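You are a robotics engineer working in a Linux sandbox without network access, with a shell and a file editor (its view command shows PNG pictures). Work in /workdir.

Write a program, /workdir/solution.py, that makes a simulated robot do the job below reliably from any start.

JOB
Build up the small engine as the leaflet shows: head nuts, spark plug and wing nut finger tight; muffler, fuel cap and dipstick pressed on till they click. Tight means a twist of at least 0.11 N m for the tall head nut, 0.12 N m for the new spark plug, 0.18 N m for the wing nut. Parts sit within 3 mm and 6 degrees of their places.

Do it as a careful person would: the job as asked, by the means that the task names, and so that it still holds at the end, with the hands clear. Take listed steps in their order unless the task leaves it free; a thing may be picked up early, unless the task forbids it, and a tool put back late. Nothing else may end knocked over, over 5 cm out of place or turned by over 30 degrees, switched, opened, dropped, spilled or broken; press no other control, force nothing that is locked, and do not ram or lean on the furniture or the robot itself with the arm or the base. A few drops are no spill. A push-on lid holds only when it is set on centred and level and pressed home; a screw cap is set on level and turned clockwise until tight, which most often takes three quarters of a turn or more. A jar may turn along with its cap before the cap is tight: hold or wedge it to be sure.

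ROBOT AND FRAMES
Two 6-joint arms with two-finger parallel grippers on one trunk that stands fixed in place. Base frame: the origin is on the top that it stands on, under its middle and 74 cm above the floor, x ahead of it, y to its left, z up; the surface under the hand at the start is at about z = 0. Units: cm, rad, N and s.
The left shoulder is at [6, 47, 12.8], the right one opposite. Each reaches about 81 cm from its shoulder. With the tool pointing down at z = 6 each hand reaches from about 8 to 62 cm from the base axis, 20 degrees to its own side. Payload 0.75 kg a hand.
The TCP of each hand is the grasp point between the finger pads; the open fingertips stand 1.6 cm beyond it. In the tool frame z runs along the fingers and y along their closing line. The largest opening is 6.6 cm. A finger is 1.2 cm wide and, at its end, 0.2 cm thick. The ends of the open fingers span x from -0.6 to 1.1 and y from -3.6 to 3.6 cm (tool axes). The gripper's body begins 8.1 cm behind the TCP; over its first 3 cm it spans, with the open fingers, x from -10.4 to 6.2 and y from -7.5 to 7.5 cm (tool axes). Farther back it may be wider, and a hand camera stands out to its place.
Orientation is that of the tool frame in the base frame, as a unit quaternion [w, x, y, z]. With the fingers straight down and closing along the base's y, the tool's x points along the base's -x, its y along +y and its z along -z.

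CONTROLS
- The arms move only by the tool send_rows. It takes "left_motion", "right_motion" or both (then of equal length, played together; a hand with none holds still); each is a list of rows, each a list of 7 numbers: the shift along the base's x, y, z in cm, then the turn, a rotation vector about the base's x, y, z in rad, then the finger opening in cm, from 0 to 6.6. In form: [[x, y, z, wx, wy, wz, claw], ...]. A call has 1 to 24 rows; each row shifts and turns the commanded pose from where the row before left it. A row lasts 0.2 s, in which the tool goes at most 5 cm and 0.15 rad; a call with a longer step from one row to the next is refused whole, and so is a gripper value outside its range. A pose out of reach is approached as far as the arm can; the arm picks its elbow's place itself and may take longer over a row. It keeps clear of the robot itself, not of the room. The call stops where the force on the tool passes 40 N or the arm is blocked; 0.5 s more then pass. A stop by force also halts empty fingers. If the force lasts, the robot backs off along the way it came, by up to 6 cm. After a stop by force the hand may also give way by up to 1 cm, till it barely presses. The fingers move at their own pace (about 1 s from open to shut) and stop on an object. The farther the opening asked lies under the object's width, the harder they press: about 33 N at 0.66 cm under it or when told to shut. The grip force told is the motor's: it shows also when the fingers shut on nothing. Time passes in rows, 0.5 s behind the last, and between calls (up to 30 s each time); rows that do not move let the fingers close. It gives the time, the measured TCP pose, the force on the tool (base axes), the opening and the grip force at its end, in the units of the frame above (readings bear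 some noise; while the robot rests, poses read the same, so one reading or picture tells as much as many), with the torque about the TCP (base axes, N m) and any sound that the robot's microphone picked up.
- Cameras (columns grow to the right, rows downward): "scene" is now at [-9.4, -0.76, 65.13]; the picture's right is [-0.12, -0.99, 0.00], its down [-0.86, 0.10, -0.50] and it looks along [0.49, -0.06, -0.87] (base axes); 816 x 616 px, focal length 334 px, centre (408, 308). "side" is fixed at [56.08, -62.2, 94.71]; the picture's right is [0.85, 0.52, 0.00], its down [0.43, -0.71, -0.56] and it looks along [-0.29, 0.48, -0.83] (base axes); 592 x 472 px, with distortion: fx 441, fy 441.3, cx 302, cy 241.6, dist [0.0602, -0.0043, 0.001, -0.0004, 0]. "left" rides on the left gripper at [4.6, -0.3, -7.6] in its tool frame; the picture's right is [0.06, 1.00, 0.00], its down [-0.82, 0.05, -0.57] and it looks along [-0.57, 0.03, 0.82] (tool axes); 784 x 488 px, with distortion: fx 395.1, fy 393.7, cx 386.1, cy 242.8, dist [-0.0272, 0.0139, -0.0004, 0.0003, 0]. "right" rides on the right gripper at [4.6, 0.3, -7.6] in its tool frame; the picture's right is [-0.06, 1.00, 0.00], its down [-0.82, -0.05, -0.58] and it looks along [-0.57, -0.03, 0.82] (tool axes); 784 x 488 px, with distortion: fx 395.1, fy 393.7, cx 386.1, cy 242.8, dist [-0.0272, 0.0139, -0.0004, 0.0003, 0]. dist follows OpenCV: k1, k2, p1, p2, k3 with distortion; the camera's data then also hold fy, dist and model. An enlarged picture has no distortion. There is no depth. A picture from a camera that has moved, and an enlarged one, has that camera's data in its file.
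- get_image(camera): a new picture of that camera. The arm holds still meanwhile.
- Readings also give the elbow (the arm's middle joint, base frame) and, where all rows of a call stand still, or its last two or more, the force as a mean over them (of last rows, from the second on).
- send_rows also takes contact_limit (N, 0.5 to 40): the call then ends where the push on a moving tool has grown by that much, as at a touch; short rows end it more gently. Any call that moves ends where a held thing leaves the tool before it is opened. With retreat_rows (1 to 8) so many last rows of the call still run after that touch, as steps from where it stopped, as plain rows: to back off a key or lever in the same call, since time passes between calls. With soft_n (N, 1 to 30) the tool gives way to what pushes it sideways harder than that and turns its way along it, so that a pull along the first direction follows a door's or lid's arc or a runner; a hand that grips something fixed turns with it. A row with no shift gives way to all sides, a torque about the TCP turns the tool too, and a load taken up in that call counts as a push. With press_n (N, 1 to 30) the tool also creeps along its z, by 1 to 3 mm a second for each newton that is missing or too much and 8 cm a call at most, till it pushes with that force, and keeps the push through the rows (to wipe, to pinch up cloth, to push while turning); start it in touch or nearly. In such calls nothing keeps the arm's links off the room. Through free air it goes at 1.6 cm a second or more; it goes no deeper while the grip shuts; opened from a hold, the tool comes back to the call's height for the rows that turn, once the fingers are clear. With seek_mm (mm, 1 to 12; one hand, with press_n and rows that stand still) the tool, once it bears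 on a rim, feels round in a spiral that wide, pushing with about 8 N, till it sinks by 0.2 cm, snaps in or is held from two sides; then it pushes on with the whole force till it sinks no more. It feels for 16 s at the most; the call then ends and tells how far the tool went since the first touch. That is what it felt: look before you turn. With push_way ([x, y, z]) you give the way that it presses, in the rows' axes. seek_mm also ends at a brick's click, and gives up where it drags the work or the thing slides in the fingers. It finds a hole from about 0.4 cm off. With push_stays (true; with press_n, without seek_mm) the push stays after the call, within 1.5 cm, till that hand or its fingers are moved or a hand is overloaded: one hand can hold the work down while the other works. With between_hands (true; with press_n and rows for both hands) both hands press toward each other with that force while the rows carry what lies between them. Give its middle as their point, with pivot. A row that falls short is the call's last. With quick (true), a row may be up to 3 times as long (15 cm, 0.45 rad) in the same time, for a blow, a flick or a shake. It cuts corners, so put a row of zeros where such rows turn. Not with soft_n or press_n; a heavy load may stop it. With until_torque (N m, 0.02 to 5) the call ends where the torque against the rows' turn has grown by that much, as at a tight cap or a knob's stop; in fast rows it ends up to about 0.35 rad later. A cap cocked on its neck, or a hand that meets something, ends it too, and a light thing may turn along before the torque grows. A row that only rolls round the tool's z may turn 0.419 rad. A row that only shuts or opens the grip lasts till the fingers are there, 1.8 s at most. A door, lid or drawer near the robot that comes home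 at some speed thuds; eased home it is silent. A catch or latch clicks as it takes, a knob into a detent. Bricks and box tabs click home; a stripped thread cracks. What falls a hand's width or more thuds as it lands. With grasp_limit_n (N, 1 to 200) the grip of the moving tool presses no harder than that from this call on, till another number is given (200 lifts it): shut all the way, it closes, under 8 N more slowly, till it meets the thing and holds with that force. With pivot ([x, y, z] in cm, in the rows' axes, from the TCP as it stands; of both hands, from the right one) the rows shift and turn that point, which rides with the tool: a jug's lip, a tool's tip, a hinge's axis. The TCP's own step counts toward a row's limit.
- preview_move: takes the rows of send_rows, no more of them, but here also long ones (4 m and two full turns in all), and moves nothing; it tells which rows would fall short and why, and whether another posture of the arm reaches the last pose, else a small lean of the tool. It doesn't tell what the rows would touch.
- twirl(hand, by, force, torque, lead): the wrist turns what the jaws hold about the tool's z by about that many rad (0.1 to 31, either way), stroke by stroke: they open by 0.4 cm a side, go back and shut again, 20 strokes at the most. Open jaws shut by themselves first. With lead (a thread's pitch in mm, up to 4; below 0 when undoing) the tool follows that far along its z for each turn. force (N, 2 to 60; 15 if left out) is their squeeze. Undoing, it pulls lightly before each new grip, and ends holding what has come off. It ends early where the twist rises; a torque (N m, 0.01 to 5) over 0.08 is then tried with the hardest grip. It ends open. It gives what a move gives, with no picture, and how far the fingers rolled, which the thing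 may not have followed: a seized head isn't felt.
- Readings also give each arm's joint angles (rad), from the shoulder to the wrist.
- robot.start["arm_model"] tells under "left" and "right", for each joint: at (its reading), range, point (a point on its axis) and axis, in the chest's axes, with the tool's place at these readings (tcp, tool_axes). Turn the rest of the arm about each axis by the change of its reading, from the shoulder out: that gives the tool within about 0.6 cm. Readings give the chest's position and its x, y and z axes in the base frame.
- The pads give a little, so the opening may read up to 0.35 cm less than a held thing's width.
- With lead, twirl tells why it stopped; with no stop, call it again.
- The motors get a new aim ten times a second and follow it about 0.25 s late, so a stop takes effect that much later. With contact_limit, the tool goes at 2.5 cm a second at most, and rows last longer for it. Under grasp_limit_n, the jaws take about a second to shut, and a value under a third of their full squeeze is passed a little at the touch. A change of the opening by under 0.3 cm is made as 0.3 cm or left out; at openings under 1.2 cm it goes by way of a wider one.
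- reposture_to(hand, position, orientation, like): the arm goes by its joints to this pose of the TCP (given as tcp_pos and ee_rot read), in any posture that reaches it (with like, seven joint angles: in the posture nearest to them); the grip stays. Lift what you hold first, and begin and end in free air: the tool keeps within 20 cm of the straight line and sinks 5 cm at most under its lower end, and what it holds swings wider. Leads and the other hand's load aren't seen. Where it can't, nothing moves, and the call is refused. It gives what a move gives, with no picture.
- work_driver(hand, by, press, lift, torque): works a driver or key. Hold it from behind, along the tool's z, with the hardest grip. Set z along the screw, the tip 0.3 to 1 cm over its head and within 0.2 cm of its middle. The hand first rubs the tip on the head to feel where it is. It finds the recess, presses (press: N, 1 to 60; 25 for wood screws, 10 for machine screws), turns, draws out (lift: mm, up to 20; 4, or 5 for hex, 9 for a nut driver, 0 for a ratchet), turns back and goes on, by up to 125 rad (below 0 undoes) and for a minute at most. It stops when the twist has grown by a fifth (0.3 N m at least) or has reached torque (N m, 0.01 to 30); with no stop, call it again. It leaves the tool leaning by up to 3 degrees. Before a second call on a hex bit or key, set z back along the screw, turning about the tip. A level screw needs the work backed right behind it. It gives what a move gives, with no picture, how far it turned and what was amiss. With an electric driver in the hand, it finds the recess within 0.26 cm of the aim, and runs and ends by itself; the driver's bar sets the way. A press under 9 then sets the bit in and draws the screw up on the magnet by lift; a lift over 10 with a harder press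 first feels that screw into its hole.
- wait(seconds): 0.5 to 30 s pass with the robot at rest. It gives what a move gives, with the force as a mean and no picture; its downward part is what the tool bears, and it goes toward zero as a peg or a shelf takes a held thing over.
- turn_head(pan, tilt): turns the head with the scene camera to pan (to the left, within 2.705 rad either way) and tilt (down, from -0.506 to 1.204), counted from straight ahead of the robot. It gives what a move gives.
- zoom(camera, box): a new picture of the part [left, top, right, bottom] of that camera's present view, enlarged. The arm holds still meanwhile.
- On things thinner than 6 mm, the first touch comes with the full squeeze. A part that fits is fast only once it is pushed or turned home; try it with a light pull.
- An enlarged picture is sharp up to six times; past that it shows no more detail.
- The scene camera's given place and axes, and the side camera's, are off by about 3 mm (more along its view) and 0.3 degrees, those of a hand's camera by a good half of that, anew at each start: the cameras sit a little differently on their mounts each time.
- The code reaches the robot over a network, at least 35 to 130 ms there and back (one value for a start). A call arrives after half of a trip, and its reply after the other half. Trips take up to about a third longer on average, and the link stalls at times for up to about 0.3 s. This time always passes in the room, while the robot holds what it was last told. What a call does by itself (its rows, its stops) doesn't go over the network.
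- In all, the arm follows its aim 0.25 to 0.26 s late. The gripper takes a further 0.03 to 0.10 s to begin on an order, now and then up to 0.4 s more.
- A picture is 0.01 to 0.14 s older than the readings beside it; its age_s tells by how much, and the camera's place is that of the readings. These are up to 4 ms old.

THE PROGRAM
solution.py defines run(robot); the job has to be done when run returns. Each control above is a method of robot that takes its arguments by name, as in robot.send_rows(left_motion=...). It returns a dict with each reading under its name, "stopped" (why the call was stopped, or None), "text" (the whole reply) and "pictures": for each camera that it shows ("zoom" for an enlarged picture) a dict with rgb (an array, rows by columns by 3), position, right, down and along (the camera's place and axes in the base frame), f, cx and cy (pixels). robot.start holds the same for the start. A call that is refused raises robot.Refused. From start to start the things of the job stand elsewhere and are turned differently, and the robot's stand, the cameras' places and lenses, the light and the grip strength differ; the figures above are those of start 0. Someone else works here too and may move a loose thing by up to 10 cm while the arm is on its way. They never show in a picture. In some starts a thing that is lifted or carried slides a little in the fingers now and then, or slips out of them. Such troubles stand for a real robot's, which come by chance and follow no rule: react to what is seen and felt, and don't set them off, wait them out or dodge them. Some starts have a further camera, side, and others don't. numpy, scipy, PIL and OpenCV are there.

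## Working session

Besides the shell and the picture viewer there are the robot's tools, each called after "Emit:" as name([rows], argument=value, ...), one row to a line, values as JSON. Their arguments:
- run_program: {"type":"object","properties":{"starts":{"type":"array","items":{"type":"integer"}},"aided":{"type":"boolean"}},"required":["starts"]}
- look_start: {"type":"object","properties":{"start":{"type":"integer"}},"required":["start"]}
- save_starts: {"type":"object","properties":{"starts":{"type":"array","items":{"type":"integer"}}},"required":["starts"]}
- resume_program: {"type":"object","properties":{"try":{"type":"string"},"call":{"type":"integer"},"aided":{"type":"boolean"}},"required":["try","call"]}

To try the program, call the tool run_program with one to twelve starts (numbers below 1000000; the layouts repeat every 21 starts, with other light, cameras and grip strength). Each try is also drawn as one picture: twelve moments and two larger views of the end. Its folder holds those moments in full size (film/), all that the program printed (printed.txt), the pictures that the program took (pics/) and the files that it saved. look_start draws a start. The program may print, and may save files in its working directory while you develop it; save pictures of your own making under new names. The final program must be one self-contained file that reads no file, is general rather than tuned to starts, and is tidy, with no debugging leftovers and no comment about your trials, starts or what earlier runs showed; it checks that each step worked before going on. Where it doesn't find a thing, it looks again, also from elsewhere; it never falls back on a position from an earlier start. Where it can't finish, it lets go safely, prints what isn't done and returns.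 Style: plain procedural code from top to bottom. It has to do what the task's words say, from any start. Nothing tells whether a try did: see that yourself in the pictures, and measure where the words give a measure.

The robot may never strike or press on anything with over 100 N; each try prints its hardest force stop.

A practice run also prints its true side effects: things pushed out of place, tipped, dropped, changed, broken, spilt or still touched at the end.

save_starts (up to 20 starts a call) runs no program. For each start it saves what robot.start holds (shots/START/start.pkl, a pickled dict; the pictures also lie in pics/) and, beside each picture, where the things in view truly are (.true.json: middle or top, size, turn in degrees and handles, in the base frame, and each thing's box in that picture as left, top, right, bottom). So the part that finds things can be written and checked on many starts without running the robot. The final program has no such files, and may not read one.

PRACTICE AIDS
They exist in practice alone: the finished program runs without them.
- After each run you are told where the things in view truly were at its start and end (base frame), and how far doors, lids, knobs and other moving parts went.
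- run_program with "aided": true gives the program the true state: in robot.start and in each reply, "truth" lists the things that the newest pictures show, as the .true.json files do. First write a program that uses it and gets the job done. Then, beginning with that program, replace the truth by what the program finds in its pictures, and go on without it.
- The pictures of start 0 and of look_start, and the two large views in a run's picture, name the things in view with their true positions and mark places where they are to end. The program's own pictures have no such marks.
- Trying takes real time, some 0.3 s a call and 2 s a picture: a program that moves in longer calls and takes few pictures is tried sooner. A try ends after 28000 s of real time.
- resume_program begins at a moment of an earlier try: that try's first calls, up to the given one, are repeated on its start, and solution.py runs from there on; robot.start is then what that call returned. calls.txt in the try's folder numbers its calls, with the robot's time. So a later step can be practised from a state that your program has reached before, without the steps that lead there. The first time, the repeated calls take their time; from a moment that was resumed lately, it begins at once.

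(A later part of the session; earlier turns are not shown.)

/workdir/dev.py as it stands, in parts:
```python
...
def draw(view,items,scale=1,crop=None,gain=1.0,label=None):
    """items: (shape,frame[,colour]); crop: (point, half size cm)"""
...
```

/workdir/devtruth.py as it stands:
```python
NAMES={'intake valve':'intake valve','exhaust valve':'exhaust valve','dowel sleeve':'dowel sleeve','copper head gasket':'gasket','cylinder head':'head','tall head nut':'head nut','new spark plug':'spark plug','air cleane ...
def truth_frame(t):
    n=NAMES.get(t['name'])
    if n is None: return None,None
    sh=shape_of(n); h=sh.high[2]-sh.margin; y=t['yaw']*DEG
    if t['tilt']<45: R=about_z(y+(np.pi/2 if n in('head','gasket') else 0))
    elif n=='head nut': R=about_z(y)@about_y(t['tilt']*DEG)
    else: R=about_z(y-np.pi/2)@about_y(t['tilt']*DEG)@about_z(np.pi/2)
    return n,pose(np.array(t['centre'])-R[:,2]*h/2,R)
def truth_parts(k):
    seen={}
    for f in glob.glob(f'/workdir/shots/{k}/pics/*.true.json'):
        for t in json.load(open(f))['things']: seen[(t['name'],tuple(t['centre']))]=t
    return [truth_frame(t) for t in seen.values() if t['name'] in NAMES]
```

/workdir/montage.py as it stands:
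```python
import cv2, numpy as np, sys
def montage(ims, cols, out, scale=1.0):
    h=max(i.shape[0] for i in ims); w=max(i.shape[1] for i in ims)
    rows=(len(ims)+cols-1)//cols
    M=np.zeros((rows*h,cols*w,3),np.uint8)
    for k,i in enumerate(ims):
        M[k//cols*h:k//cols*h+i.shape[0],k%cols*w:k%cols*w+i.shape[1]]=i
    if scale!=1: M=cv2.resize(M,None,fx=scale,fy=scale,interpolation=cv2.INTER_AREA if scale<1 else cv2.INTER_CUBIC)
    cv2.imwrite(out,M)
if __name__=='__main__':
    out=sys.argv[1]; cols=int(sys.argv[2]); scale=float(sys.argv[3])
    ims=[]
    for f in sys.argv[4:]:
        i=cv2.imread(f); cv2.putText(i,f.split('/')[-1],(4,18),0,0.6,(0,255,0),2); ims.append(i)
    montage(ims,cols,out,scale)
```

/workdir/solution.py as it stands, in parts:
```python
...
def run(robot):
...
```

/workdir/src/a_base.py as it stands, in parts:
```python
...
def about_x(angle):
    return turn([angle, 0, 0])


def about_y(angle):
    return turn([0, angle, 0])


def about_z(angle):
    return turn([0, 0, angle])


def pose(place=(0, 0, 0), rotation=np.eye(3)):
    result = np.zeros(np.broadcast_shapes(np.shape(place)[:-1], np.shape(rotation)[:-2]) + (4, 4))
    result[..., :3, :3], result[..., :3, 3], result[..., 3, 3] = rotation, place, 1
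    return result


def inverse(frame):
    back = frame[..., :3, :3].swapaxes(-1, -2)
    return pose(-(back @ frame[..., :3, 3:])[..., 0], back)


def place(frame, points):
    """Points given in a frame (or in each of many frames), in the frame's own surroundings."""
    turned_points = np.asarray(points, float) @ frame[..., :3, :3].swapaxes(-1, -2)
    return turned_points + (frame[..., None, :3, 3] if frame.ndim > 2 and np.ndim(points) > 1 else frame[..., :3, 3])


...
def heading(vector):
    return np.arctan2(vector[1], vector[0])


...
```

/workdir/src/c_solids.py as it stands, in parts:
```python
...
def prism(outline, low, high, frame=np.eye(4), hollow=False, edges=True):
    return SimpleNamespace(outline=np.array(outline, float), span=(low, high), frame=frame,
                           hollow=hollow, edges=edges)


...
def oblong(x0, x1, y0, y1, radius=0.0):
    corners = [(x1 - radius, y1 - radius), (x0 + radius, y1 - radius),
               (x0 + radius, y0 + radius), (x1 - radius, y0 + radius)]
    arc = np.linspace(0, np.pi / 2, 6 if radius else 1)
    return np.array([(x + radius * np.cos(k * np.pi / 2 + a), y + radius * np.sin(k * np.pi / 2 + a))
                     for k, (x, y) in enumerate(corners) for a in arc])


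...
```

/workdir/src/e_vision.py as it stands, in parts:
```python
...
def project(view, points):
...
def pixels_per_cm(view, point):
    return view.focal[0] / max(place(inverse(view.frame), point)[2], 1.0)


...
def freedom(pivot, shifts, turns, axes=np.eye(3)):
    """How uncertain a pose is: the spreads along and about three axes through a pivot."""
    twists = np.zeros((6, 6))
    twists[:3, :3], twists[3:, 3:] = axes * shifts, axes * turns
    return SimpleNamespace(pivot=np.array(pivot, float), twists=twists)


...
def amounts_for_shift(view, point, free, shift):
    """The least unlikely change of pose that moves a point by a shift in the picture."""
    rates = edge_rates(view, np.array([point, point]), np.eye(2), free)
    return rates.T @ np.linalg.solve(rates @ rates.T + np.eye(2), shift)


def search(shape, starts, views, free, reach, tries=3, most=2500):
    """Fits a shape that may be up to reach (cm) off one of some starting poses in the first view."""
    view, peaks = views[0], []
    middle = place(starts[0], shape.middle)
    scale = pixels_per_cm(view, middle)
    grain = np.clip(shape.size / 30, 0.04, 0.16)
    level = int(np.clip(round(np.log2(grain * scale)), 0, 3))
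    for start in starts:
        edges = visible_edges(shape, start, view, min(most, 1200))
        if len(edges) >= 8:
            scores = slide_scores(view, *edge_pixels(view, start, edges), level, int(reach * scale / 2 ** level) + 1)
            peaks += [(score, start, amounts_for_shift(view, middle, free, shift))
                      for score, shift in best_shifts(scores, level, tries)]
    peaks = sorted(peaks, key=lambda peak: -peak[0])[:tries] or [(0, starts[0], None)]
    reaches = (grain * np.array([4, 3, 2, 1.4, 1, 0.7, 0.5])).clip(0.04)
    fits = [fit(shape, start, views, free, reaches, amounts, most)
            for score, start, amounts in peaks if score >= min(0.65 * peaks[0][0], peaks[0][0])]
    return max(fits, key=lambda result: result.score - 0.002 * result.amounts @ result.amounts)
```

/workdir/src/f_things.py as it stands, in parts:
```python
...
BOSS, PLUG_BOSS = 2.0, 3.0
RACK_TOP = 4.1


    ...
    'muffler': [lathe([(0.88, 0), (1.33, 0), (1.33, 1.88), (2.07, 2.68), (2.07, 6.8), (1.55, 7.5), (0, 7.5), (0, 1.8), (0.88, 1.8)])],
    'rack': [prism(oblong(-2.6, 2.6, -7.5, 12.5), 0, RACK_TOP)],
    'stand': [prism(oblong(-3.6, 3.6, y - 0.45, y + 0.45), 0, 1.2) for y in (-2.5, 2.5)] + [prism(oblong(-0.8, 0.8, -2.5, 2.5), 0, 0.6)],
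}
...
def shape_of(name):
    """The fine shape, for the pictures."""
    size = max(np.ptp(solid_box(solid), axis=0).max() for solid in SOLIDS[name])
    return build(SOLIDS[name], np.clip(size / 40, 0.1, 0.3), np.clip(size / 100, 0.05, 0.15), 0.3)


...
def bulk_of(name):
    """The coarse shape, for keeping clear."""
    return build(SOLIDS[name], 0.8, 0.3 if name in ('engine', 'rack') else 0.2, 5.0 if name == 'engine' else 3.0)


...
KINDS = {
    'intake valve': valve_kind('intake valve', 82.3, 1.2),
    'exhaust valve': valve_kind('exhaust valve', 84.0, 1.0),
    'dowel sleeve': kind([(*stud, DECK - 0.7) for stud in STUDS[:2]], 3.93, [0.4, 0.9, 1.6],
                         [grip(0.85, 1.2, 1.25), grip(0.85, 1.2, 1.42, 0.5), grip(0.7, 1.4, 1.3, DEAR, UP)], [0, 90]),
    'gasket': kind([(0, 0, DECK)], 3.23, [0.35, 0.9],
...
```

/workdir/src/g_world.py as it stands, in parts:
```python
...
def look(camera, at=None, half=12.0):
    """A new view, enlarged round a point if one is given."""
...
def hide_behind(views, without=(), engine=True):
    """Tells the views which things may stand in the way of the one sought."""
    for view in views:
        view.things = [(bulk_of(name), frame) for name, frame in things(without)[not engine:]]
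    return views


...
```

Emit:
run_program(starts=[0,1,2,3,4,5,6,7,8,9], aided=true)

```text
start 0: the program ran to its end; ended at 15 s after 38 calls; force stops 0; side effects: none; picture: runs/024_start0/film.png
truly, at the start (base frame, cm): intake valve middle [32.3, -14.5, 0.7], turned -75.0 degrees; exhaust valve middle [46.8, -5.1, 0.7], turned 37.0 degrees; dowel sleeve middle [34.8, 41.2, 0.7], turned -97.0 degrees; dowel sleeve middle [57.3, 13.1, 0.7], turned 85.0 degrees; copper head gasket middle [49.7, 26.7, 1.3], turned -80.0 degrees; cylinder head middle [18.5, 20.4, 1.5], turned -111.0 degrees; air cleaner pan middle [50.0, 5.9, 0.7], turned -89.0 degrees; pleated element middle [10.1, -0.3, 1.8], turned -158.0 degrees; air cleaner lid middle [20.8, -31.1, 0.6], turned -23.0 degrees; tank strainer middle [20.0, -0.8, 1.6], turned 99.0 degrees; tall head nut middle [7.6, -25.2, 0.9], turned -25.0 degrees; tall head nut middle [21.6, -46.8, 0.9], turned 80.0 degrees; tall head nut middle [27.5, -21.5, 0.9], turned -105.0 degrees; tall head nut middle [16.9, -19.5, 0.9], turned -143.0 degrees; new spark plug middle [44.0, -32.8, 6.4], turned -96.0 degrees; wing nut middle [36.3, -42.3, 0.8], turned -38.0 degrees
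truly, at the end (base frame, cm): intake valve middle [32.3, -14.5, 0.7], turned -75.0 degrees; exhaust valve middle [46.8, -5.1, 0.7], turned 37.0 degrees; dowel sleeve middle [34.8, 41.2, 0.7], turned -97.0 degrees; dowel sleeve middle [57.3, 13.1, 0.7], turned 85.0 degrees; copper head gasket middle [49.7, 26.7, 1.3], turned -80.0 degrees; cylinder head middle [18.5, 20.4, 1.5], turned -111.0 degrees; air cleaner pan middle [50.0, 5.9, 0.7], turned -89.0 degrees; pleated element middle [10.1, -0.3, 1.8], turned -158.0 degrees; air cleaner lid middle [20.8, -31.1, 0.6], turned -23.0 degrees; tank strainer middle [20.0, -0.8, 1.6], turned 99.0 degrees; tall head nut middle [7.6, -25.2, 0.9], turned -25.0 degrees; tall head nut middle [21.6, -46.8, 0.9], turned 80.0 degrees; tall head nut middle [27.5, -21.5, 0.9], turned -105.0 degrees; tall head nut middle [16.9, -19.5, 0.9], turned -143.0 degrees; new spark plug middle [44.0, -32.8, 6.4], turned -96.0 degrees; wing nut middle [36.3, -42.3, 0.8], turned -38.0 degrees

start 1: the program ran to its end; ended at 12 s after 38 calls; force stops 0; side effects: none; picture: runs/024_start1/film.png
truly, at the start (base frame, cm): intake valve middle [19.2, -38.2, 0.7], turned -129.0 degrees; exhaust valve middle [28.4, -54.8, 0.7], turned 166.0 degrees; dowel sleeve middle [9.7, 29.3, 0.7], turned -74.0 degrees; dowel sleeve middle [42.9, 16.7, 0.7], turned -139.0 degrees; copper head gasket middle [43.7, 28.9, 1.3], turned -90.0 degrees; cylinder head middle [31.1, 23.4, 1.5], turned -99.0 degrees; air cleaner pan middle [23.5, -20.5, 0.7], turned 24.0 degrees; pleated element middle [16.7, -6.8, 1.8], turned 128.0 degrees; air cleaner lid middle [35.3, -34.8, 0.6], turned 149.0 degrees; tank strainer middle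 [49.3, 16.9, 1.6], turned 59.0 degrees; tall head nut middle [47.9, -6.5, 0.9], turned 156.0 degrees; tall head nut middle [26.8, -30.6, 0.9], turned -171.0 degrees; tall head nut middle [15.7, -25.9, 0.9], turned 135.0 degrees; new spark plug middle [46.0, -33.7, 6.4], turned -87.0 degrees; wing nut middle [36.4, -27.0, 0.8], turned 129.0 degrees; muffler middle [54.9, 25.7, 2.1], turned -158.0 degrees
truly, at the end (base frame, cm): intake valve middle [19.2, -38.2, 0.7], turned -129.0 degrees; exhaust valve middle [28.4, -54.8, 0.7], turned 166.0 degrees; dowel sleeve middle [9.7, 29.3, 0.7], turned -74.0 degrees; dowel sleeve middle [42.9, 16.7, 0.7], turned -139.0 degrees; copper head gasket middle [43.7, 28.9, 1.3], turned -90.0 degrees; cylinder head middle [31.1, 23.4, 1.5], turned -99.0 degrees; air cleaner pan middle [23.5, -20.5, 0.7], turned 24.0 degrees; pleated element middle [16.7, -6.8, 1.8], turned 128.0 degrees; air cleaner lid middle [35.3, -34.8, 0.6], turned 149.0 degrees; tank strainer middle [49.3, 16.9, 1.6], turned 59.0 degrees; tall head nut middle [47.9, -6.5, 0.9], turned 156.0 degrees; tall head nut middle [42.1, -5.2, 0.9], turned -154.0 degrees; tall head nut middle [26.8, -30.6, 0.9], turned -171.0 degrees; tall head nut middle [15.7, -25.9, 0.9], turned 135.0 degrees; new spark plug middle [46.0, -33.7, 6.4], turned -87.0 degrees; wing nut middle [36.4, -27.0, 0.8], turned 129.0 degrees

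start 2: the program ran to its end; ended at 11 s after 38 calls; force stops 0; side effects: none; picture: runs/024_start2/film.png
truly, at the start (base frame, cm): intake valve middle [13.8, -14.3, 0.7], turned -143.0 degrees; exhaust valve middle [5.5, -32.0, 0.7], turned 61.0 degrees; dowel sleeve middle [22.7, 49.7, 0.7], turned 29.0 degrees; copper head gasket middle [42.1, 23.5, 1.3], turned -91.0 degrees; cylinder head middle [52.9, 3.6, 1.5], turned 77.0 degrees; air cleaner pan middle [13.3, 6.9, 0.7], turned 58.0 degrees; pleated element middle [30.4, -30.1, 1.8], turned 77.0 degrees; air cleaner lid middle [31.9, -48.7, 0.6], turned 132.0 degrees; tank strainer middle [23.4, 21.3, 1.6], turned -158.0 degrees; tall head nut middle [31.8, -17.8, 0.9], turned -49.0 degrees; tall head nut middle [43.0, -43.2, 0.9], turned -35.0 degrees; tall head nut middle [24.3, -31.9, 0.9], turned 65.0 degrees; tall head nut middle [23.7, -15.0, 0.9], turned -91.0 degrees; new spark plug middle [45.3, -21.7, 6.4], turned -89.0 degrees; wing nut middle [39.9, -36.8, 0.8], turned 173.0 degrees; muffler middle [46.3, 40.7, 2.1], turned -106.0 degrees
truly, at the end (base frame, cm): intake valve middle [13.8, -14.3, 0.7], turned -143.0 degrees; exhaust valve middle [5.5, -32.0, 0.7], turned 61.0 degrees; dowel sleeve middle [22.7, 49.7, 0.7], turned 29.0 degrees; copper head gasket middle [42.1, 23.5, 1.3], turned -91.0 degrees; cylinder head middle [52.9, 3.6, 1.5], turned 77.0 degrees; air cleaner pan middle [13.3, 6.9, 0.7], turned 58.0 degrees; pleated element middle [30.4, -30.1, 1.8], turned 77.0 degrees; air cleaner lid middle [31.9, -48.7, 0.6], turned 132.0 degrees; tank strainer middle [23.4, 21.3, 1.6], turned -158.0 degrees; tall head nut middle [31.8, -17.8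, 0.9], turned -49.0 degrees; tall head nut middle [43.0, -43.2, 0.9], turned -35.0 degrees; tall head nut middle [24.3, -31.9, 0.9], turned 65.0 degrees; tall head nut middle [23.7, -15.0, 0.9], turned -91.0 degrees; new spark plug middle [45.3, -21.7, 6.4], turned -89.0 degrees; wing nut middle [39.9, -36.8, 0.8], turned 173.0 degrees; muffler middle [46.3, 40.7, 2.1], turned -106.0 degrees

start 3: the program ran to its end; ended at 11 s after 38 calls; force stops 0; side effects: none; picture: runs/024_start3/film.png
truly, at the start (base frame, cm): intake valve middle [52.4, 6.8, 0.7], turned -120.0 degrees; exhaust valve middle [33.1, -19.0, 0.7], turned 127.0 degrees; dowel sleeve middle [31.3, 18.8, 0.7], turned 170.0 degrees; dowel sleeve middle [51.7, 22.7, 0.7], turned 131.0 degrees; copper head gasket middle [41.5, 28.5, 1.3], turned -90.0 degrees; cylinder head middle [6.6, 23.9, 1.5], turned 149.0 degrees; air cleaner pan middle [29.2, -35.7, 0.7], turned 39.0 degrees; pleated element middle [52.8, -1.5, 1.8], turned -18.0 degrees; air cleaner lid middle [19.0, -16.2, 0.6], turned 50.0 degrees; tank strainer middle [29.6, 28.8, 1.6], turned -78.0 degrees; tall head nut middle [9.9, -3.3, 0.9], turned 56.0 degrees; tall head nut middle [42.6, -5.3, 0.9], turned 39.0 degrees; tall head nut middle [11.1, 2.9, 0.9], turned -56.0 degrees; tall head nut middle [16.3, -39.1, 0.9], turned -174.0 degrees; new spark plug middle [46.4, -30.9, 6.4], turned -86.0 degrees; wing nut middle [18.3, -32.9, 0.8], turned 20.0 degrees
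truly, at the end (base frame, cm): intake valve middle [52.4, 6.8, 0.7], turned -120.0 degrees; exhaust valve middle [33.1, -19.0, 0.7], turned 127.0 degrees; dowel sleeve middle [31.3, 18.8, 0.7], turned 170.0 degrees; dowel sleeve middle [51.7, 22.7, 0.7], turned 131.0 degrees; copper head gasket middle [41.5, 28.5, 1.3], turned -90.0 degrees; cylinder head middle [6.6, 23.9, 1.5], turned 149.0 degrees; air cleaner pan middle [29.2, -35.7, 0.7], turned 39.0 degrees; pleated element middle [52.8, -1.5, 1.8], turned -18.0 degrees; air cleaner lid middle [19.0, -16.2, 0.6], turned 50.0 degrees; tank strainer middle [29.6, 28.8, 1.6], turned -78.0 degrees; tall head nut middle [9.9, -3.3, 0.9], turned 56.0 degrees; tall head nut middle [42.6, -5.3, 0.9], turned 39.0 degrees; tall head nut middle [11.1, 2.9, 0.9], turned -56.0 degrees; tall head nut middle [16.3, -39.1, 0.9], turned -174.0 degrees; new spark plug middle [46.4, -30.9, 6.4], turned -86.0 degrees; wing nut middle [18.3, -32.9, 0.8], turned 20.0 degrees

start 4: the program ran to its end; ended at 11 s after 38 calls; force stops 0; side effects: none; picture: runs/024_start4/film.png
truly, at the start (base frame, cm): intake valve middle [20.2, 2.6, 0.7], turned -116.0 degrees; exhaust valve middle [30.1, -23.7, 0.7], turned -9.0 degrees; dowel sleeve middle [52.4, 10.3, 0.7], turned 146.0 degrees; dowel sleeve middle [49.1, 18.8, 0.7], turned -106.0 degrees; copper head gasket middle [36.3, 32.3, 1.3], turned -71.0 degrees; cylinder head middle [44.8, 51.6, 1.5], turned -86.0 degrees; air cleaner pan middle [35.1, -40.4, 0.7], turned -125.0 degrees; pleated element middle [20.8, -26.3, 1.8], turned 33.0 degrees; air cleaner lid middle [19.5, -16.0, 0.6], turned 137.0 degrees; tank strainer middle [14.9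, 34.8, 1.6], turned 54.0 degrees; tall head nut middle [46.6, 6.6, 0.9], turned 46.0 degrees; tall head nut middle [10.8, -17.1, 0.9], turned 73.0 degrees; tall head nut middle [13.7, -4.7, 0.9], turned -88.0 degrees; tall head nut middle [47.3, -2.0, 0.9], turned -111.0 degrees; new spark plug middle [46.2, -24.1, 6.4], turned -80.0 degrees; wing nut middle [28.2, -16.0, 0.8], turned -71.0 degrees
truly, at the end (base frame, cm): intake valve middle [20.2, 2.6, 0.7], turned -116.0 degrees; exhaust valve middle [30.1, -23.7, 0.7], turned -9.0 degrees; dowel sleeve middle [52.4, 10.3, 0.7], turned 146.0 degrees; dowel sleeve middle [49.1, 18.8, 0.7], turned -106.0 degrees; copper head gasket middle [36.3, 32.3, 1.3], turned -71.0 degrees; cylinder head middle [44.8, 51.6, 1.5], turned -86.0 degrees; air cleaner pan middle [35.1, -40.4, 0.7], turned -125.0 degrees; pleated element middle [20.8, -26.3, 1.8], turned 33.0 degrees; air cleaner lid middle [19.5, -16.0, 0.6], turned 137.0 degrees; tank strainer middle [14.9, 34.8, 1.6], turned 54.0 degrees; tall head nut middle [46.6, 6.6, 0.9], turned 46.0 degrees; tall head nut middle [10.8, -17.1, 0.9], turned 73.0 degrees; tall head nut middle [13.7, -4.7, 0.9], turned -88.0 degrees; tall head nut middle [47.3, -2.0, 0.9], turned -111.0 degrees; new spark plug middle [46.2, -24.1, 6.4], turned -80.0 degrees; wing nut middle [28.2, -16.0, 0.8], turned -71.0 degrees

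start 5: the program ran to its end; ended at 12 s after 38 calls; force stops 0; side effects: none; picture: runs/024_start5/film.png
truly, at the start (base frame, cm): intake valve middle [38.3, -22.6, 0.7], turned 71.0 degrees; exhaust valve middle [28.6, -25.1, 0.7], turned -12.0 degrees; dowel sleeve middle [21.2, 8.0, 0.7], turned -59.0 degrees; dowel sleeve middle [20.4, 3.5, 0.7], turned 114.0 degrees; copper head gasket middle [40.5, 24.9, 1.3], turned -108.0 degrees; cylinder head middle [20.4, 33.0, 1.5], turned 34.0 degrees; air cleaner pan middle [49.2, -0.9, 0.7], turned 19.0 degrees; pleated element middle [18.6, -24.3, 1.8], turned 2.0 degrees; air cleaner lid middle [23.7, -55.1, 0.6], turned -141.0 degrees; tank strainer middle [63.0, 9.2, 1.6], turned -166.0 degrees; tall head nut middle [12.8, -10.4, 0.9], turned 30.0 degrees; tall head nut middle [18.1, -10.7, 0.9], turned -163.0 degrees; tall head nut middle [42.3, -54.6, 0.9], turned -87.0 degrees; tall head nut middle [17.2, -36.5, 0.9], turned 89.0 degrees; new spark plug middle [38.3, -38.3, 6.4], turned -120.0 degrees; wing nut middle [34.4, -52.8, 0.8], turned -40.0 degrees
truly, at the end (base frame, cm): intake valve middle [38.3, -22.6, 0.7], turned 71.0 degrees; exhaust valve middle [28.6, -25.1, 0.7], turned -12.0 degrees; dowel sleeve middle [21.2, 8.0, 0.7], turned -59.0 degrees; dowel sleeve middle [20.4, 3.5, 0.7], turned 114.0 degrees; copper head gasket middle [40.5, 24.9, 1.3], turned -108.0 degrees; cylinder head middle [20.4, 33.0, 1.5], turned 34.0 degrees; air cleaner pan middle [49.2, -0.9, 0.7], turned 19.0 degrees; pleated element middle [18.6, -24.3, 1.8], turned 2.0 degrees; air cleaner lid middle [23.7, -55.1, 0.6], turned -141.0 degrees; tank strainer middle [63.0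, 9.2, 1.6], turned -166.0 degrees; tall head nut middle [12.8, -10.4, 0.9], turned 30.0 degrees; tall head nut middle [18.1, -10.7, 0.9], turned -163.0 degrees; tall head nut middle [42.3, -54.6, 0.9], turned -87.0 degrees; tall head nut middle [17.2, -36.5, 0.9], turned 89.0 degrees; new spark plug middle [38.3, -38.3, 6.4], turned -120.0 degrees; wing nut middle [34.4, -52.8, 0.8], turned -40.0 degrees

start 6: the program ran to its end; ended at 16 s after 38 calls; force stops 0; side effects: none; picture: runs/024_start6/film.png
truly, at the start (base frame, cm): intake valve middle [34.3, -23.5, 0.7], turned -171.0 degrees; exhaust valve middle [42.2, -7.1, 0.7], turned -113.0 degrees; dowel sleeve middle [12.1, 4.5, 0.7], turned 107.0 degrees; dowel sleeve middle [15.3, 22.7, 0.7], turned -72.0 degrees; copper head gasket middle [40.6, 30.6, 1.3], turned -71.0 degrees; cylinder head middle [23.9, 27.5, 1.5], turned -75.0 degrees; air cleaner pan middle [51.2, 0.2, 0.7], turned 20.0 degrees; pleated element middle [15.9, -15.8, 1.8], turned 127.0 degrees; air cleaner lid middle [24.4, -38.9, 0.6], turned 0.0 degrees; tank strainer middle [9.2, 30.8, 1.6], turned 27.0 degrees; tall head nut middle [45.8, 8.5, 0.9], turned -170.0 degrees; tall head nut middle [11.3, 14.0, 0.9], turned 95.0 degrees; tall head nut middle [30.1, -17.6, 0.9], turned -116.0 degrees; tall head nut middle [41.1, -0.5, 0.9], turned -160.0 degrees; new spark plug middle [40.9, -29.5, 6.4], turned -88.0 degrees; wing nut middle [24.9, -18.4, 0.8], turned -117.0 degrees
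truly, at the end (base frame, cm): intake valve middle [34.3, -23.5, 0.7], turned -171.0 degrees; exhaust valve middle [42.2, -7.1, 0.7], turned -113.0 degrees; dowel sleeve middle [12.1, 4.5, 0.7], turned 107.0 degrees; dowel sleeve middle [15.3, 22.7, 0.7], turned -72.0 degrees; copper head gasket middle [40.6, 30.6, 1.3], turned -71.0 degrees; cylinder head middle [23.9, 27.5, 1.5], turned -75.0 degrees; air cleaner pan middle [51.2, 0.2, 0.7], turned 20.0 degrees; pleated element middle [15.9, -15.8, 1.8], turned 127.0 degrees; air cleaner lid middle [24.4, -38.9, 0.6], turned 0.0 degrees; tank strainer middle [9.2, 30.8, 1.6], turned 27.0 degrees; tall head nut middle [45.8, 8.5, 0.9], turned -170.0 degrees; tall head nut middle [11.3, 14.0, 0.9], turned 95.0 degrees; tall head nut middle [30.1, -17.6, 0.9], turned -116.0 degrees; tall head nut middle [41.1, -0.5, 0.9], turned -160.0 degrees; new spark plug middle [40.9, -29.5, 6.4], turned -88.0 degrees; wing nut middle [24.9, -18.4, 0.8], turned -117.0 degrees

start 7: the program ran to its end; ended at 15 s after 38 calls; force stops 0; side effects: none; picture: runs/024_start7/film.png
truly, at the start (base frame, cm): intake valve middle [23.4, -17.6, 0.7], turned 171.0 degrees; exhaust valve middle [16.2, -31.2, 0.7], turned 114.0 degrees; dowel sleeve middle [22.2, 38.4, 0.7], turned -106.0 degrees; dowel sleeve middle [45.7, 21.0, 0.7], turned 84.0 degrees; copper head gasket middle [51.3, 30.1, 1.3], turned -79.0 degrees; cylinder head middle [29.8, 26.5, 1.5], turned 40.0 degrees; air cleaner pan middle [53.4, 7.6, 0.7], turned -50.0 degrees; pleated element middle [51.8, -1.6, 1.8], turned -86.0 degrees; air cleaner lid middle [10.3, -18.6, 0.6], turned -50.0 degrees; tank strainer middle [43.3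, 40.8, 1.6], turned 179.0 degrees; tall head nut middle [25.5, -33.8, 0.9], turned -103.0 degrees; tall head nut middle [45.2, -2.2, 0.9], turned -62.0 degrees; tall head nut middle [44.9, -43.0, 0.9], turned 172.0 degrees; tall head nut middle [38.7, -44.5, 0.9], turned -69.0 degrees; new spark plug middle [35.4, -26.2, 6.4], turned -74.0 degrees; wing nut middle [29.9, -44.7, 0.8], turned 1.0 degrees
truly, at the end (base frame, cm): intake valve middle [23.4, -17.6, 0.7], turned 171.0 degrees; exhaust valve middle [16.2, -31.2, 0.7], turned 114.0 degrees; dowel sleeve middle [22.2, 38.4, 0.7], turned -106.0 degrees; dowel sleeve middle [45.7, 21.0, 0.7], turned 84.0 degrees; copper head gasket middle [51.3, 30.1, 1.3], turned -79.0 degrees; cylinder head middle [29.8, 26.5, 1.5], turned 40.0 degrees; air cleaner pan middle [53.4, 7.6, 0.7], turned -50.0 degrees; pleated element middle [51.8, -1.6, 1.8], turned -86.0 degrees; air cleaner lid middle [10.3, -18.6, 0.6], turned -50.0 degrees; tank strainer middle [43.3, 40.8, 1.6], turned 179.0 degrees; tall head nut middle [25.5, -33.8, 0.9], turned -103.0 degrees; tall head nut middle [45.2, -2.2, 0.9], turned -62.0 degrees; tall head nut middle [44.9, -43.0, 0.9], turned 172.0 degrees; tall head nut middle [38.7, -44.5, 0.9], turned -69.0 degrees; new spark plug middle [35.4, -26.2, 6.4], turned -74.0 degrees; wing nut middle [29.9, -44.7, 0.8], turned 1.0 degrees

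start 8: the program ran to its end; ended at 14 s after 38 calls; force stops 0; side effects: none; picture: runs/024_start8/film.png
truly, at the start (base frame, cm): intake valve middle [13.3, -19.7, 0.7], turned -132.0 degrees; exhaust valve middle [48.7, -5.1, 0.7], turned -95.0 degrees; dowel sleeve middle [25.2, 19.5, 0.7], turned -171.0 degrees; dowel sleeve middle [30.5, 9.6, 0.7], turned 62.0 degrees; copper head gasket middle [43.0, 21.4, 1.3], turned -88.0 degrees; cylinder head middle [29.2, 31.3, 1.5], turned 23.0 degrees; air cleaner pan middle [11.8, -5.1, 0.7], turned 26.0 degrees; pleated element middle [19.4, -56.7, 1.8], turned -34.0 degrees; air cleaner lid middle [31.8, -31.0, 0.6], turned -178.0 degrees; tank strainer middle [59.5, 28.9, 1.6], turned 151.0 degrees; tall head nut middle [45.2, 3.0, 0.9], turned 4.0 degrees; tall head nut middle [37.8, -26.1, 0.9], turned 75.0 degrees; tall head nut middle [38.6, -37.4, 0.9], turned -157.0 degrees; tall head nut middle [11.8, -33.2, 0.9], turned 72.0 degrees; new spark plug middle [45.5, -42.1, 6.4], turned -97.0 degrees; wing nut middle [35.7, -20.4, 0.7], turned 98.0 degrees
truly, at the end (base frame, cm): intake valve middle [13.3, -19.7, 0.7], turned -132.0 degrees; dowel sleeve middle [25.2, 19.5, 0.7], turned -171.0 degrees; dowel sleeve middle [30.5, 9.6, 0.7], turned 62.0 degrees; copper head gasket middle [43.0, 21.4, 1.3], turned -88.0 degrees; cylinder head middle [29.2, 31.3, 1.5], turned 23.0 degrees; air cleaner pan middle [11.8, -5.1, 0.7], turned 26.0 degrees; pleated element middle [19.4, -56.7, 1.8], turned -34.0 degrees; air cleaner lid middle [31.8, -31.0, 0.6], turned -178.0 degrees; tank strainer middle [59.5, 28.9, 1.6], turned 151.0 degrees; tall head nut middle [45.2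, 3.0, 0.9], turned 4.0 degrees; tall head nut middle [37.8, -26.1, 0.9], turned 75.0 degrees; tall head nut middle [38.6, -37.4, 0.9], turned -157.0 degrees; tall head nut middle [11.8, -33.2, 0.9], turned 72.0 degrees; new spark plug middle [45.5, -42.1, 6.4], turned -97.0 degrees; wing nut middle [35.7, -20.4, 0.7], turned 98.0 degrees; muffler middle [47.4, 38.8, 2.1], turned -162.0 degrees

start 9: the program ran to its end; ended at 16 s after 38 calls; force stops 0; side effects: none; picture: runs/024_start9/film.png
truly, at the start (base frame, cm): intake valve middle [20.5, 2.5, 0.7], turned 168.0 degrees; exhaust valve middle [43.6, -38.4, 0.7], turned -153.0 degrees; dowel sleeve middle [26.1, 43.2, 0.7], turned 97.0 degrees; dowel sleeve middle [29.9, 51.4, 0.7], turned 131.0 degrees; copper head gasket middle [53.1, 19.4, 1.3], turned -66.0 degrees; cylinder head middle [11.5, 15.9, 1.5], turned -108.0 degrees; air cleaner pan middle [30.1, -15.4, 0.7], turned -118.0 degrees; pleated element middle [6.5, -17.7, 1.8], turned -23.0 degrees; air cleaner lid middle [31.8, -32.3, 0.6], turned 116.0 degrees; tank strainer middle [31.0, 24.3, 1.6], turned -111.0 degrees; tall head nut middle [22.2, -0.3, 0.9], turned -103.0 degrees; tall head nut middle [34.2, -22.9, 0.9], turned 84.0 degrees; tall head nut middle [8.6, -10.2, 0.9], turned -71.0 degrees; tall head nut middle [13.6, -28.4, 0.9], turned 3.0 degrees; new spark plug middle [44.0, -23.3, 6.4], turned -80.0 degrees; wing nut middle [21.4, -31.5, 0.8], turned -148.0 degrees
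truly, at the end (base frame, cm): intake valve middle [20.5, 2.5, 0.7], turned 168.0 degrees; exhaust valve middle [43.6, -38.4, 0.7], turned -153.0 degrees; dowel sleeve middle [26.1, 43.2, 0.7], turned 97.0 degrees; dowel sleeve middle [29.9, 51.4, 0.7], turned 131.0 degrees; copper head gasket middle [53.1, 19.4, 1.3], turned -66.0 degrees; cylinder head middle [11.5, 15.9, 1.5], turned -108.0 degrees; air cleaner pan middle [30.1, -15.4, 0.7], turned -118.0 degrees; pleated element middle [6.5, -17.7, 1.8], turned -23.0 degrees; air cleaner lid middle [31.8, -32.3, 0.6], turned 116.0 degrees; tank strainer middle [31.0, 24.3, 1.6], turned -111.0 degrees; tall head nut middle [22.2, -0.3, 0.9], turned -103.0 degrees; tall head nut middle [34.2, -22.9, 0.9], turned 84.0 degrees; tall head nut middle [8.6, -10.2, 0.9], turned -71.0 degrees; tall head nut middle [13.6, -28.4, 0.9], turned 3.0 degrees; new spark plug middle [44.0, -23.3, 6.4], turned -80.0 degrees; wing nut middle [21.4, -31.5, 0.8], turned -148.0 degrees
```

```bash
cd /workdir && cat > offline.py <<'EOF'
from dev import *
class Fake:
    """Replays the head camera of a survey run."""
    def __init__(s,k,run='024'):
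        d=pickle.load(open(f'/workdir/runs/{run}_start{k}/survey.pkl','rb')); s.d=d; s.n=0; s.k=k
        vars(world).update(pickle.load(open(glob.glob(f'/workdir/runs/{run}_start{k}/ck_*.pkl')[0],'rb'))); world.robot=s
        t0=d['tiles'][0]; s.p={a:b for a,b in t0.items() if a not in('jpg','box')}
        ims=[cv2.imdecode(t['jpg'],1) for t in d['tiles']]; h,w=ims[0].shape[:2]; s.z=w/136
        s.mosaic=np.vstack([np.hstack(ims[r*6:r*6+6]) for r in range(5)]); s.truth={i:t for i,t in enumerate(d['truth'])}
        s.whole=d['whole']
    def get_image(s,camera):
        v=s.whole; s.n+=1
        return {'pictures':{'scene':dict(s.p,rgb=v.rgb,f=v.focal[0],cx=v.centre[0]+.5,cy=v.centre[1]+.5)}}
    def zoom(s,camera,box):
        s.n+=1; l,t,r,b=box; k=min(816/(r-l),616/(b-t)); W,H=round((r-l)*k),round((b-t)*k); q=k/s.z; v=s.whole
        src=s.mosaic[int(t*s.z):int(b*s.z),int(l*s.z):int(r*s.z)]
        src=cv2.copyMakeBorder(src,0,int(b*s.z)-int(t*s.z)-src.shape[0],0,0,cv2.BORDER_REPLICATE)
        rgb=cv2.resize(src,(W,H),interpolation=cv2.INTER_AREA)
        return {'pictures':{'zoom':dict(s.p,rgb=rgb,f=v.focal[0]*k,cx=(v.centre[0]+.5-l)*k,cy=(v.centre[1]+.5-t)*k)}}
EOF
python3 - <<'EOF'
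from offline import *
f=Fake(0); t=f.d['tiles']
for i in (0,1,7): print({a:b for a,b in t[i].items() if a!='jpg'}, cv2.imdecode(t[i]['jpg'],1).shape)
print(f.whole.focal,f.whole.centre)
ims=[]
for k in range(10):
    f=Fake(k); print(k,f.whole.focal[0],f.whole.frame[:3,3],world.engine[:2,3],f.z)
    ims.append(f.whole.rgb[:520,:,::-1])
montage([cv2.resize(i,None,fx=.6,fy=.6,interpolation=cv2.INTER_AREA) for i in ims[:9]],3,'v/a.png')
EOF
```

```text
{'position': array([-8.91, -0.01, 65.62]), 'right': array([-0., -1.,  0.]), 'down': array([-0.83,  0.  , -0.56]), 'along': array([ 0.56, -0.  , -0.83]), 'f': 2006.1, 'cx': 2448.0, 'cy': 1848.0, 'age_s': 0.028, 'box': [0, 0, 136, 102]} (616, 816, 3)
{'position': array([-8.91, -0.01, 65.62]), 'right': array([-0., -1.,  0.]), 'down': array([-0.83,  0.  , -0.56]), 'along': array([ 0.56, -0.  , -0.83]), 'f': 2006.1, 'cx': 1632.0, 'cy': 1848.0, 'age_s': 0.041, 'box': [136, 0, 272, 102]} (616, 816, 3)
{'position': array([-8.91, -0.01, 65.62]), 'right': array([-0., -1.,  0.]), 'down': array([-0.83,  0.  , -0.56]), 'along': array([ 0.56, -0.  , -0.83]), 'f': 2006.1, 'cx': 1632.0, 'cy': 1238.0, 'age_s': 0.03, 'box': [136, 102, 272, 204]} (616, 816, 3)
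[334.4 334.4] [407.5 307.5]
0 334.4 [-8.9  -0.01 65.6 ] [32.18  2.86] 6.0
1 310.3 [-8.95 -0.   65.77] [32.2  -2.64] 6.0
2 407.3 [-8.94 -0.   65.74] [31.99  2.82] 6.0
3 340.3 [-8.81  0.   65.35] [31.81  2.01] 6.0
4 317.8 [-8.97 -0.   65.79] [32.15  7.32] 6.0
5 363.4 [-8.74 -0.   65.19] [32.09 -7.22] 6.0
6 411.2 [-8.84 -0.01 65.42] [26.78  2.7 ] 6.0
7 406.3 [-8.73 -0.   65.13] [31.83  2.84] 6.0
8 312.5 [-8.73 -0.01 65.17] [31.44 -7.59] 6.0
9 393.5 [-8.9  -0.   65.62] [31.67  2.54] 6.0
```

View /workdir/v/a.png

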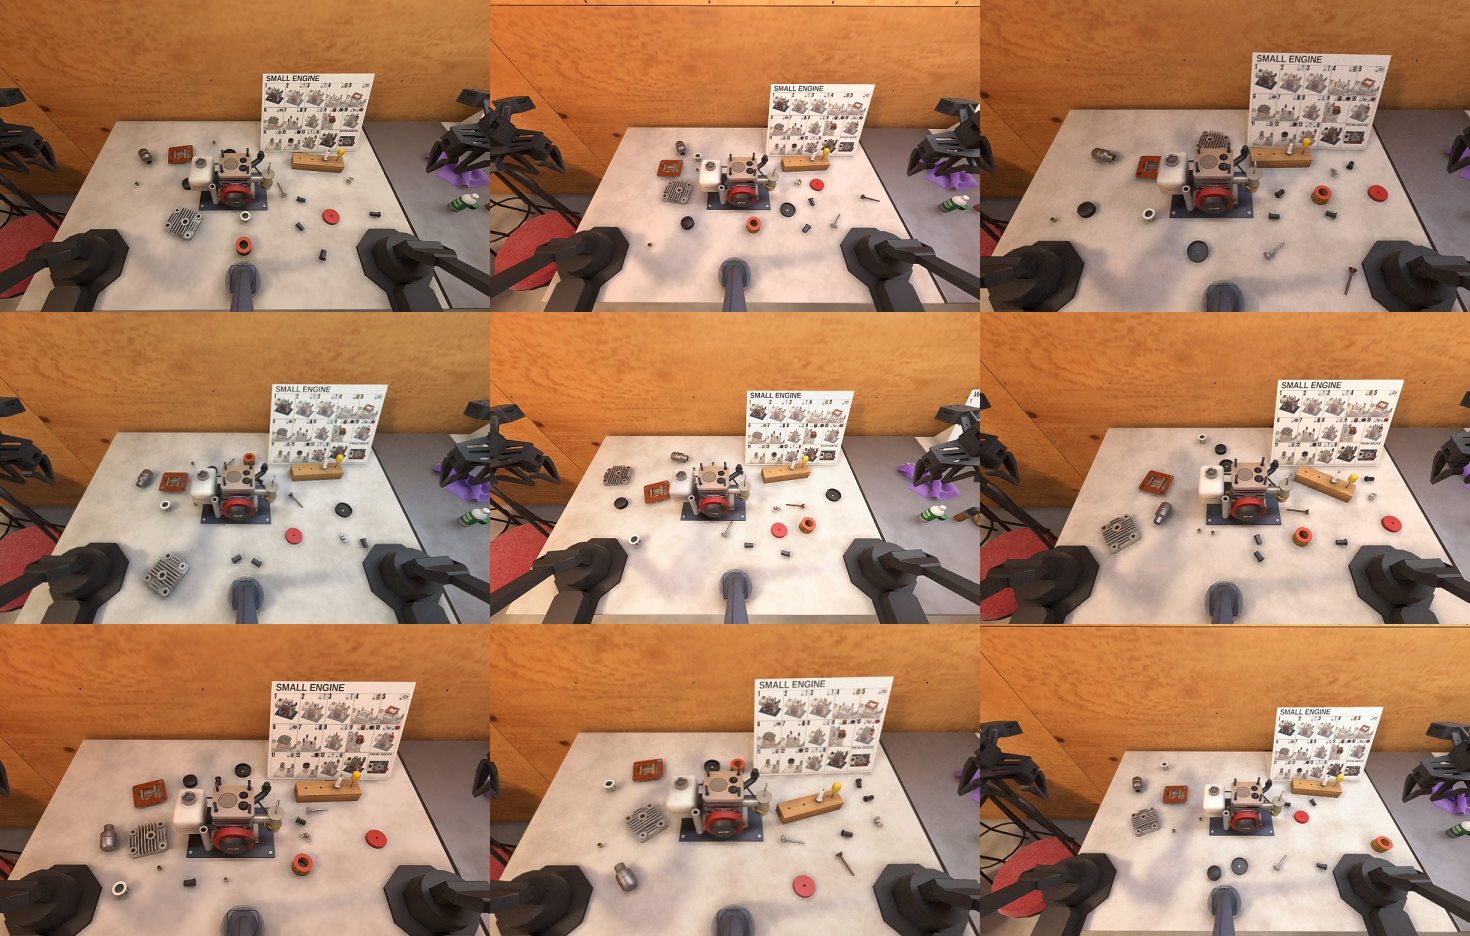

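```bash
cd /workdir && python3 - <<'EOF'
import re
s=open('offline.py').read()
s=s.replace("s.mosaic=np.vstack([np.hstack(ims[r*6:r*6+6]) for r in range(5)])","s.mosaic=np.vstack([np.hstack(ims[r*6:r*6+6])[2*(r>0):][:612] for r in range(5)])")
open('offline.py','w').write(s)
EOF
python3 - <<'EOF'
from offline import *
f=Fake(6); v=look('scene',np.array([50,-25,12.]),26)
print(v.size)
cv2.imwrite('v/a.png',v.rgb[:,:,::-1]); pickle.dump(v,open('/tmp/v.pkl','wb'))
EOF
```

```text
[814 616]
```

View /workdir/v/a.png

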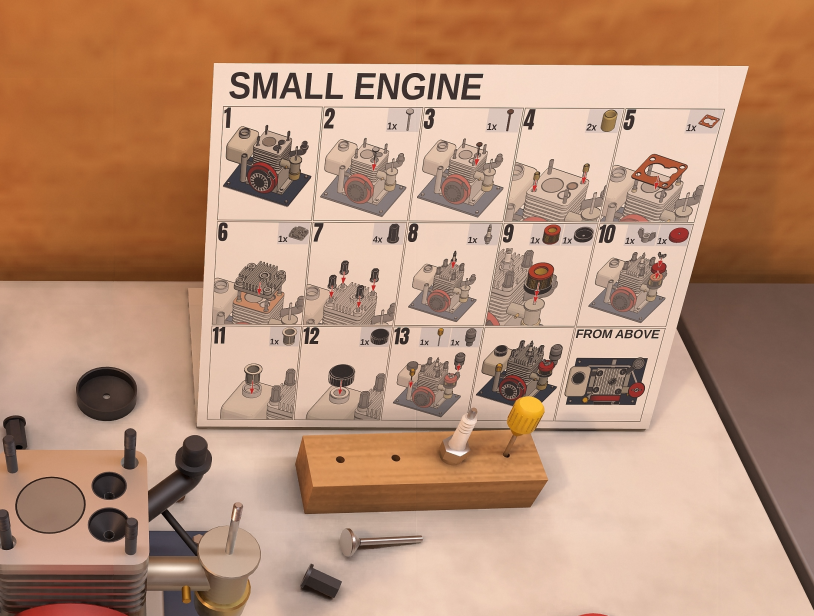

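```bash
cd /workdir && cat > m_leaf.py <<'EOF'
from offline import *
from scipy.optimize import least_squares
f=Fake(6); v=look('scene',np.array([50,-25,12.]),26)
def leaf(p):
    x,y,yaw,W,H,lean=p
    return place(pose((x,y,0.3),about_z(yaw)@about_y(lean)),[(0,W/2,H),(0,-W/2,H),(0,-W/2,0),(0,W/2,0)])
r=least_squares(lambda p:(project(v,leaf(p))-[(214,63),(749,66),(648,429),(197,427)]).ravel(),[50,-25,0,35,28,.3]); print(r.x,r.fun)
def on_plane(v,px,z=0):
    d=v.frame[:3,:3]@np.r_[(np.array(px)-v.centre)/v.focal,1]; e=v.frame[:3,3]; return e+d*(z-e[2])/d[2]
print('foot',on_plane(v,(188,289),.3))
def rack(p):
    x,y,yaw,W,L,H=p
    return place(pose((x,y,0),about_z(yaw)),[(W/2,L/2,H),(-W/2,-L/2,H),(-W/2,L/2,H),(-W/2,L/2,0),(-W/2,-L/2,0),(W/2,L/2,0)])
r=least_squares(lambda p:(project(v,rack(p))-[(303,436),(547,479),(309,483),(304,513),(530,508),(295,467)]).ravel(),[40,-25,0,5,20,4]); print(r.x,r.fun)
F=pose((*r.x[:2],0),about_z(r.x[2]))
for px in [(340,459),(395,458),(507,455)]: print(place(inverse(F),on_plane(v,px,r.x[5])))
print([place(inverse(F),t['centre']) for t in f.truth.values() if 'plug' in t['name']])
for px in [(400,281),(20,281),(678,330),(810,590)]: print(on_plane(v,px))
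EOF
python3 m_leaf.py; ls shots/*/pics/*side.png | head -20
```

```text
[ 46.93 -29.11  -0.    42.07  30.13   0.52] [ 0.14  0.15 -0.02 -0.15  0.03  0.06 -0.16 -0.06]
foot [65.91 -8.13  0.3 ]
[ 40.29 -26.82   0.02   5.09  20.03   4.19] [-0.32  0.65  0.95  0.15  2.19  0.39 -1.56 -0.76 -0.99  0.06 -0.42 -0.53]
[0.   7.17 4.19]
[0.01 2.44 4.19]
[ 0.12 -7.25  4.19]
[array([ 0.54, -2.69,  6.4 ])]
[ 67.57 -30.72   0.  ]
[67.44  9.57  0.  ]
[ 60.28 -57.74   0.  ]
[ 29.66 -58.15   0.  ]
shots/0/pics/000_side.png
shots/1/pics/000_side.png
shots/10/pics/000_side.png
shots/11/pics/000_side.png
shots/12/pics/000_side.png
shots/13/pics/000_side.png
shots/14/pics/000_side.png
shots/15/pics/000_side.png
shots/16/pics/000_side.png
shots/17/pics/000_side.png
shots/18/pics/000_side.png
shots/19/pics/000_side.png
shots/2/pics/000_side.png
shots/3/pics/000_side.png
shots/4/pics/000_side.png
shots/5/pics/000_side.png
shots/6/pics/000_side.png
shots/7/pics/000_side.png
shots/8/pics/000_side.png
shots/9/pics/000_side.png
```

```bash
cd /workdir && python3 - <<'EOF'
import re
s=open('src/f_things.py').read()
s=s.replace("RACK_TOP = 4.1\n","RACK_TOP, RACK_HOLES = 4.15, (-7.2, -2.4, 2.4, 7.2)\n")
s=s.replace("""    'rack': [prism(oblong(-2.6, 2.6, -7.5, 12.5), 0, RACK_TOP)],
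""","""    'rack': [prism(oblong(-2.5, 2.5, -10, 10), 0, RACK_TOP)],
    'leaflet': [prism([(0, 0), (19, 0), (15, 26.4)], -21, 21, pose(rotation=about_x(90 * DEG)))],
""")
s=s.replace("""np.clip(size / 40, 0.1, 0.3), np.clip(size / 100, 0.05, 0.15), 0.3)""","""np.clip(size / 40, 0.1, 0.3), max(min(size / 100, 0.15), size / 170, 0.05), 0.3)""")
s=s.replace("0.3 if name in ('engine', 'rack') else 0.2","0.2 if name in KINDS else 0.3")
open('src/f_things.py','w').write(s)
s=open('src/e_vision.py').read()
s=s.replace("""            peaks += [(score, start, amounts_for_shift(view, middle, free, shift))""","""            peaks += [(score, start, amounts_for_shift(view, place(start, shape.middle), free, shift))""")
s=s.replace("""    middle = place(starts[0], shape.middle)
    scale = pixels_per_cm(view, middle)
""","""    scale = pixels_per_cm(view, place(starts[0], shape.middle))
""")
open('src/e_vision.py','w').write(s)
EOF
cat > t_leaf.py <<'EOF'
from offline import *
ims=[]
for k in range(10):
    f=Fake(k); v=look('scene'); hide_behind([v]); t=time.time()
    R=max((search(shape_of('leaflet'),[pose((50,y,0),about_z(a*DEG)) for a in range(-20,21,5)],[v],freedom((55,y,10),[6,6,.1],[.002,.002,.1]),10,3,600) for y in (-40,-25,-10,5,20,35)),key=lambda r:r.score)
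    print(k,R.score,R.count,R.frame[:3,3],heading(R.frame[:3,0])/DEG,round(time.time()-t,1))
    ims.append(draw(v,[(shape_of('leaflet'),R.frame)],crop=(place(R.frame,[7,0,13]),30,280)))
montage(ims,5,'v/a.png')
EOF
python3 t_leaf.py
```

```text
0 0.6223758035104394 242 [ 52.75 -28.95  -0.15] 1.55402750425057 0.8
1 0.6634924534708282 242 [ 52.07 -35.73   0.06] -0.7385565551103865 0.7
2 0.6334337661338048 242 [ 50.76 -29.11   0.16] -2.171982639538591 0.8
3 0.6454210156487584 242 [ 51.58 -31.06   0.11] -0.8716151774630981 0.7
4 0.7131493729960756 242 [ 52.24 -25.72   0.03] -0.9120701180950122 0.7
5 0.6524987055686798 240 [ 49.11 -38.94   0.13] -0.3537485088283505 0.7
6 0.6634507644460229 242 [ 47.07 -29.03   0.03] -0.7547718061848576 0.8
7 0.5911509794802856 239 [ 49.75 -27.76   0.1 ] 1.8463095767122157 0.8
8 0.6303220306364079 238 [ 51.07 -42.09   0.08] 0.10297131449395383 0.7
9 0.6682905687749345 242 [ 51.17 -32.52   0.13] 1.17043423341415 0.7
```

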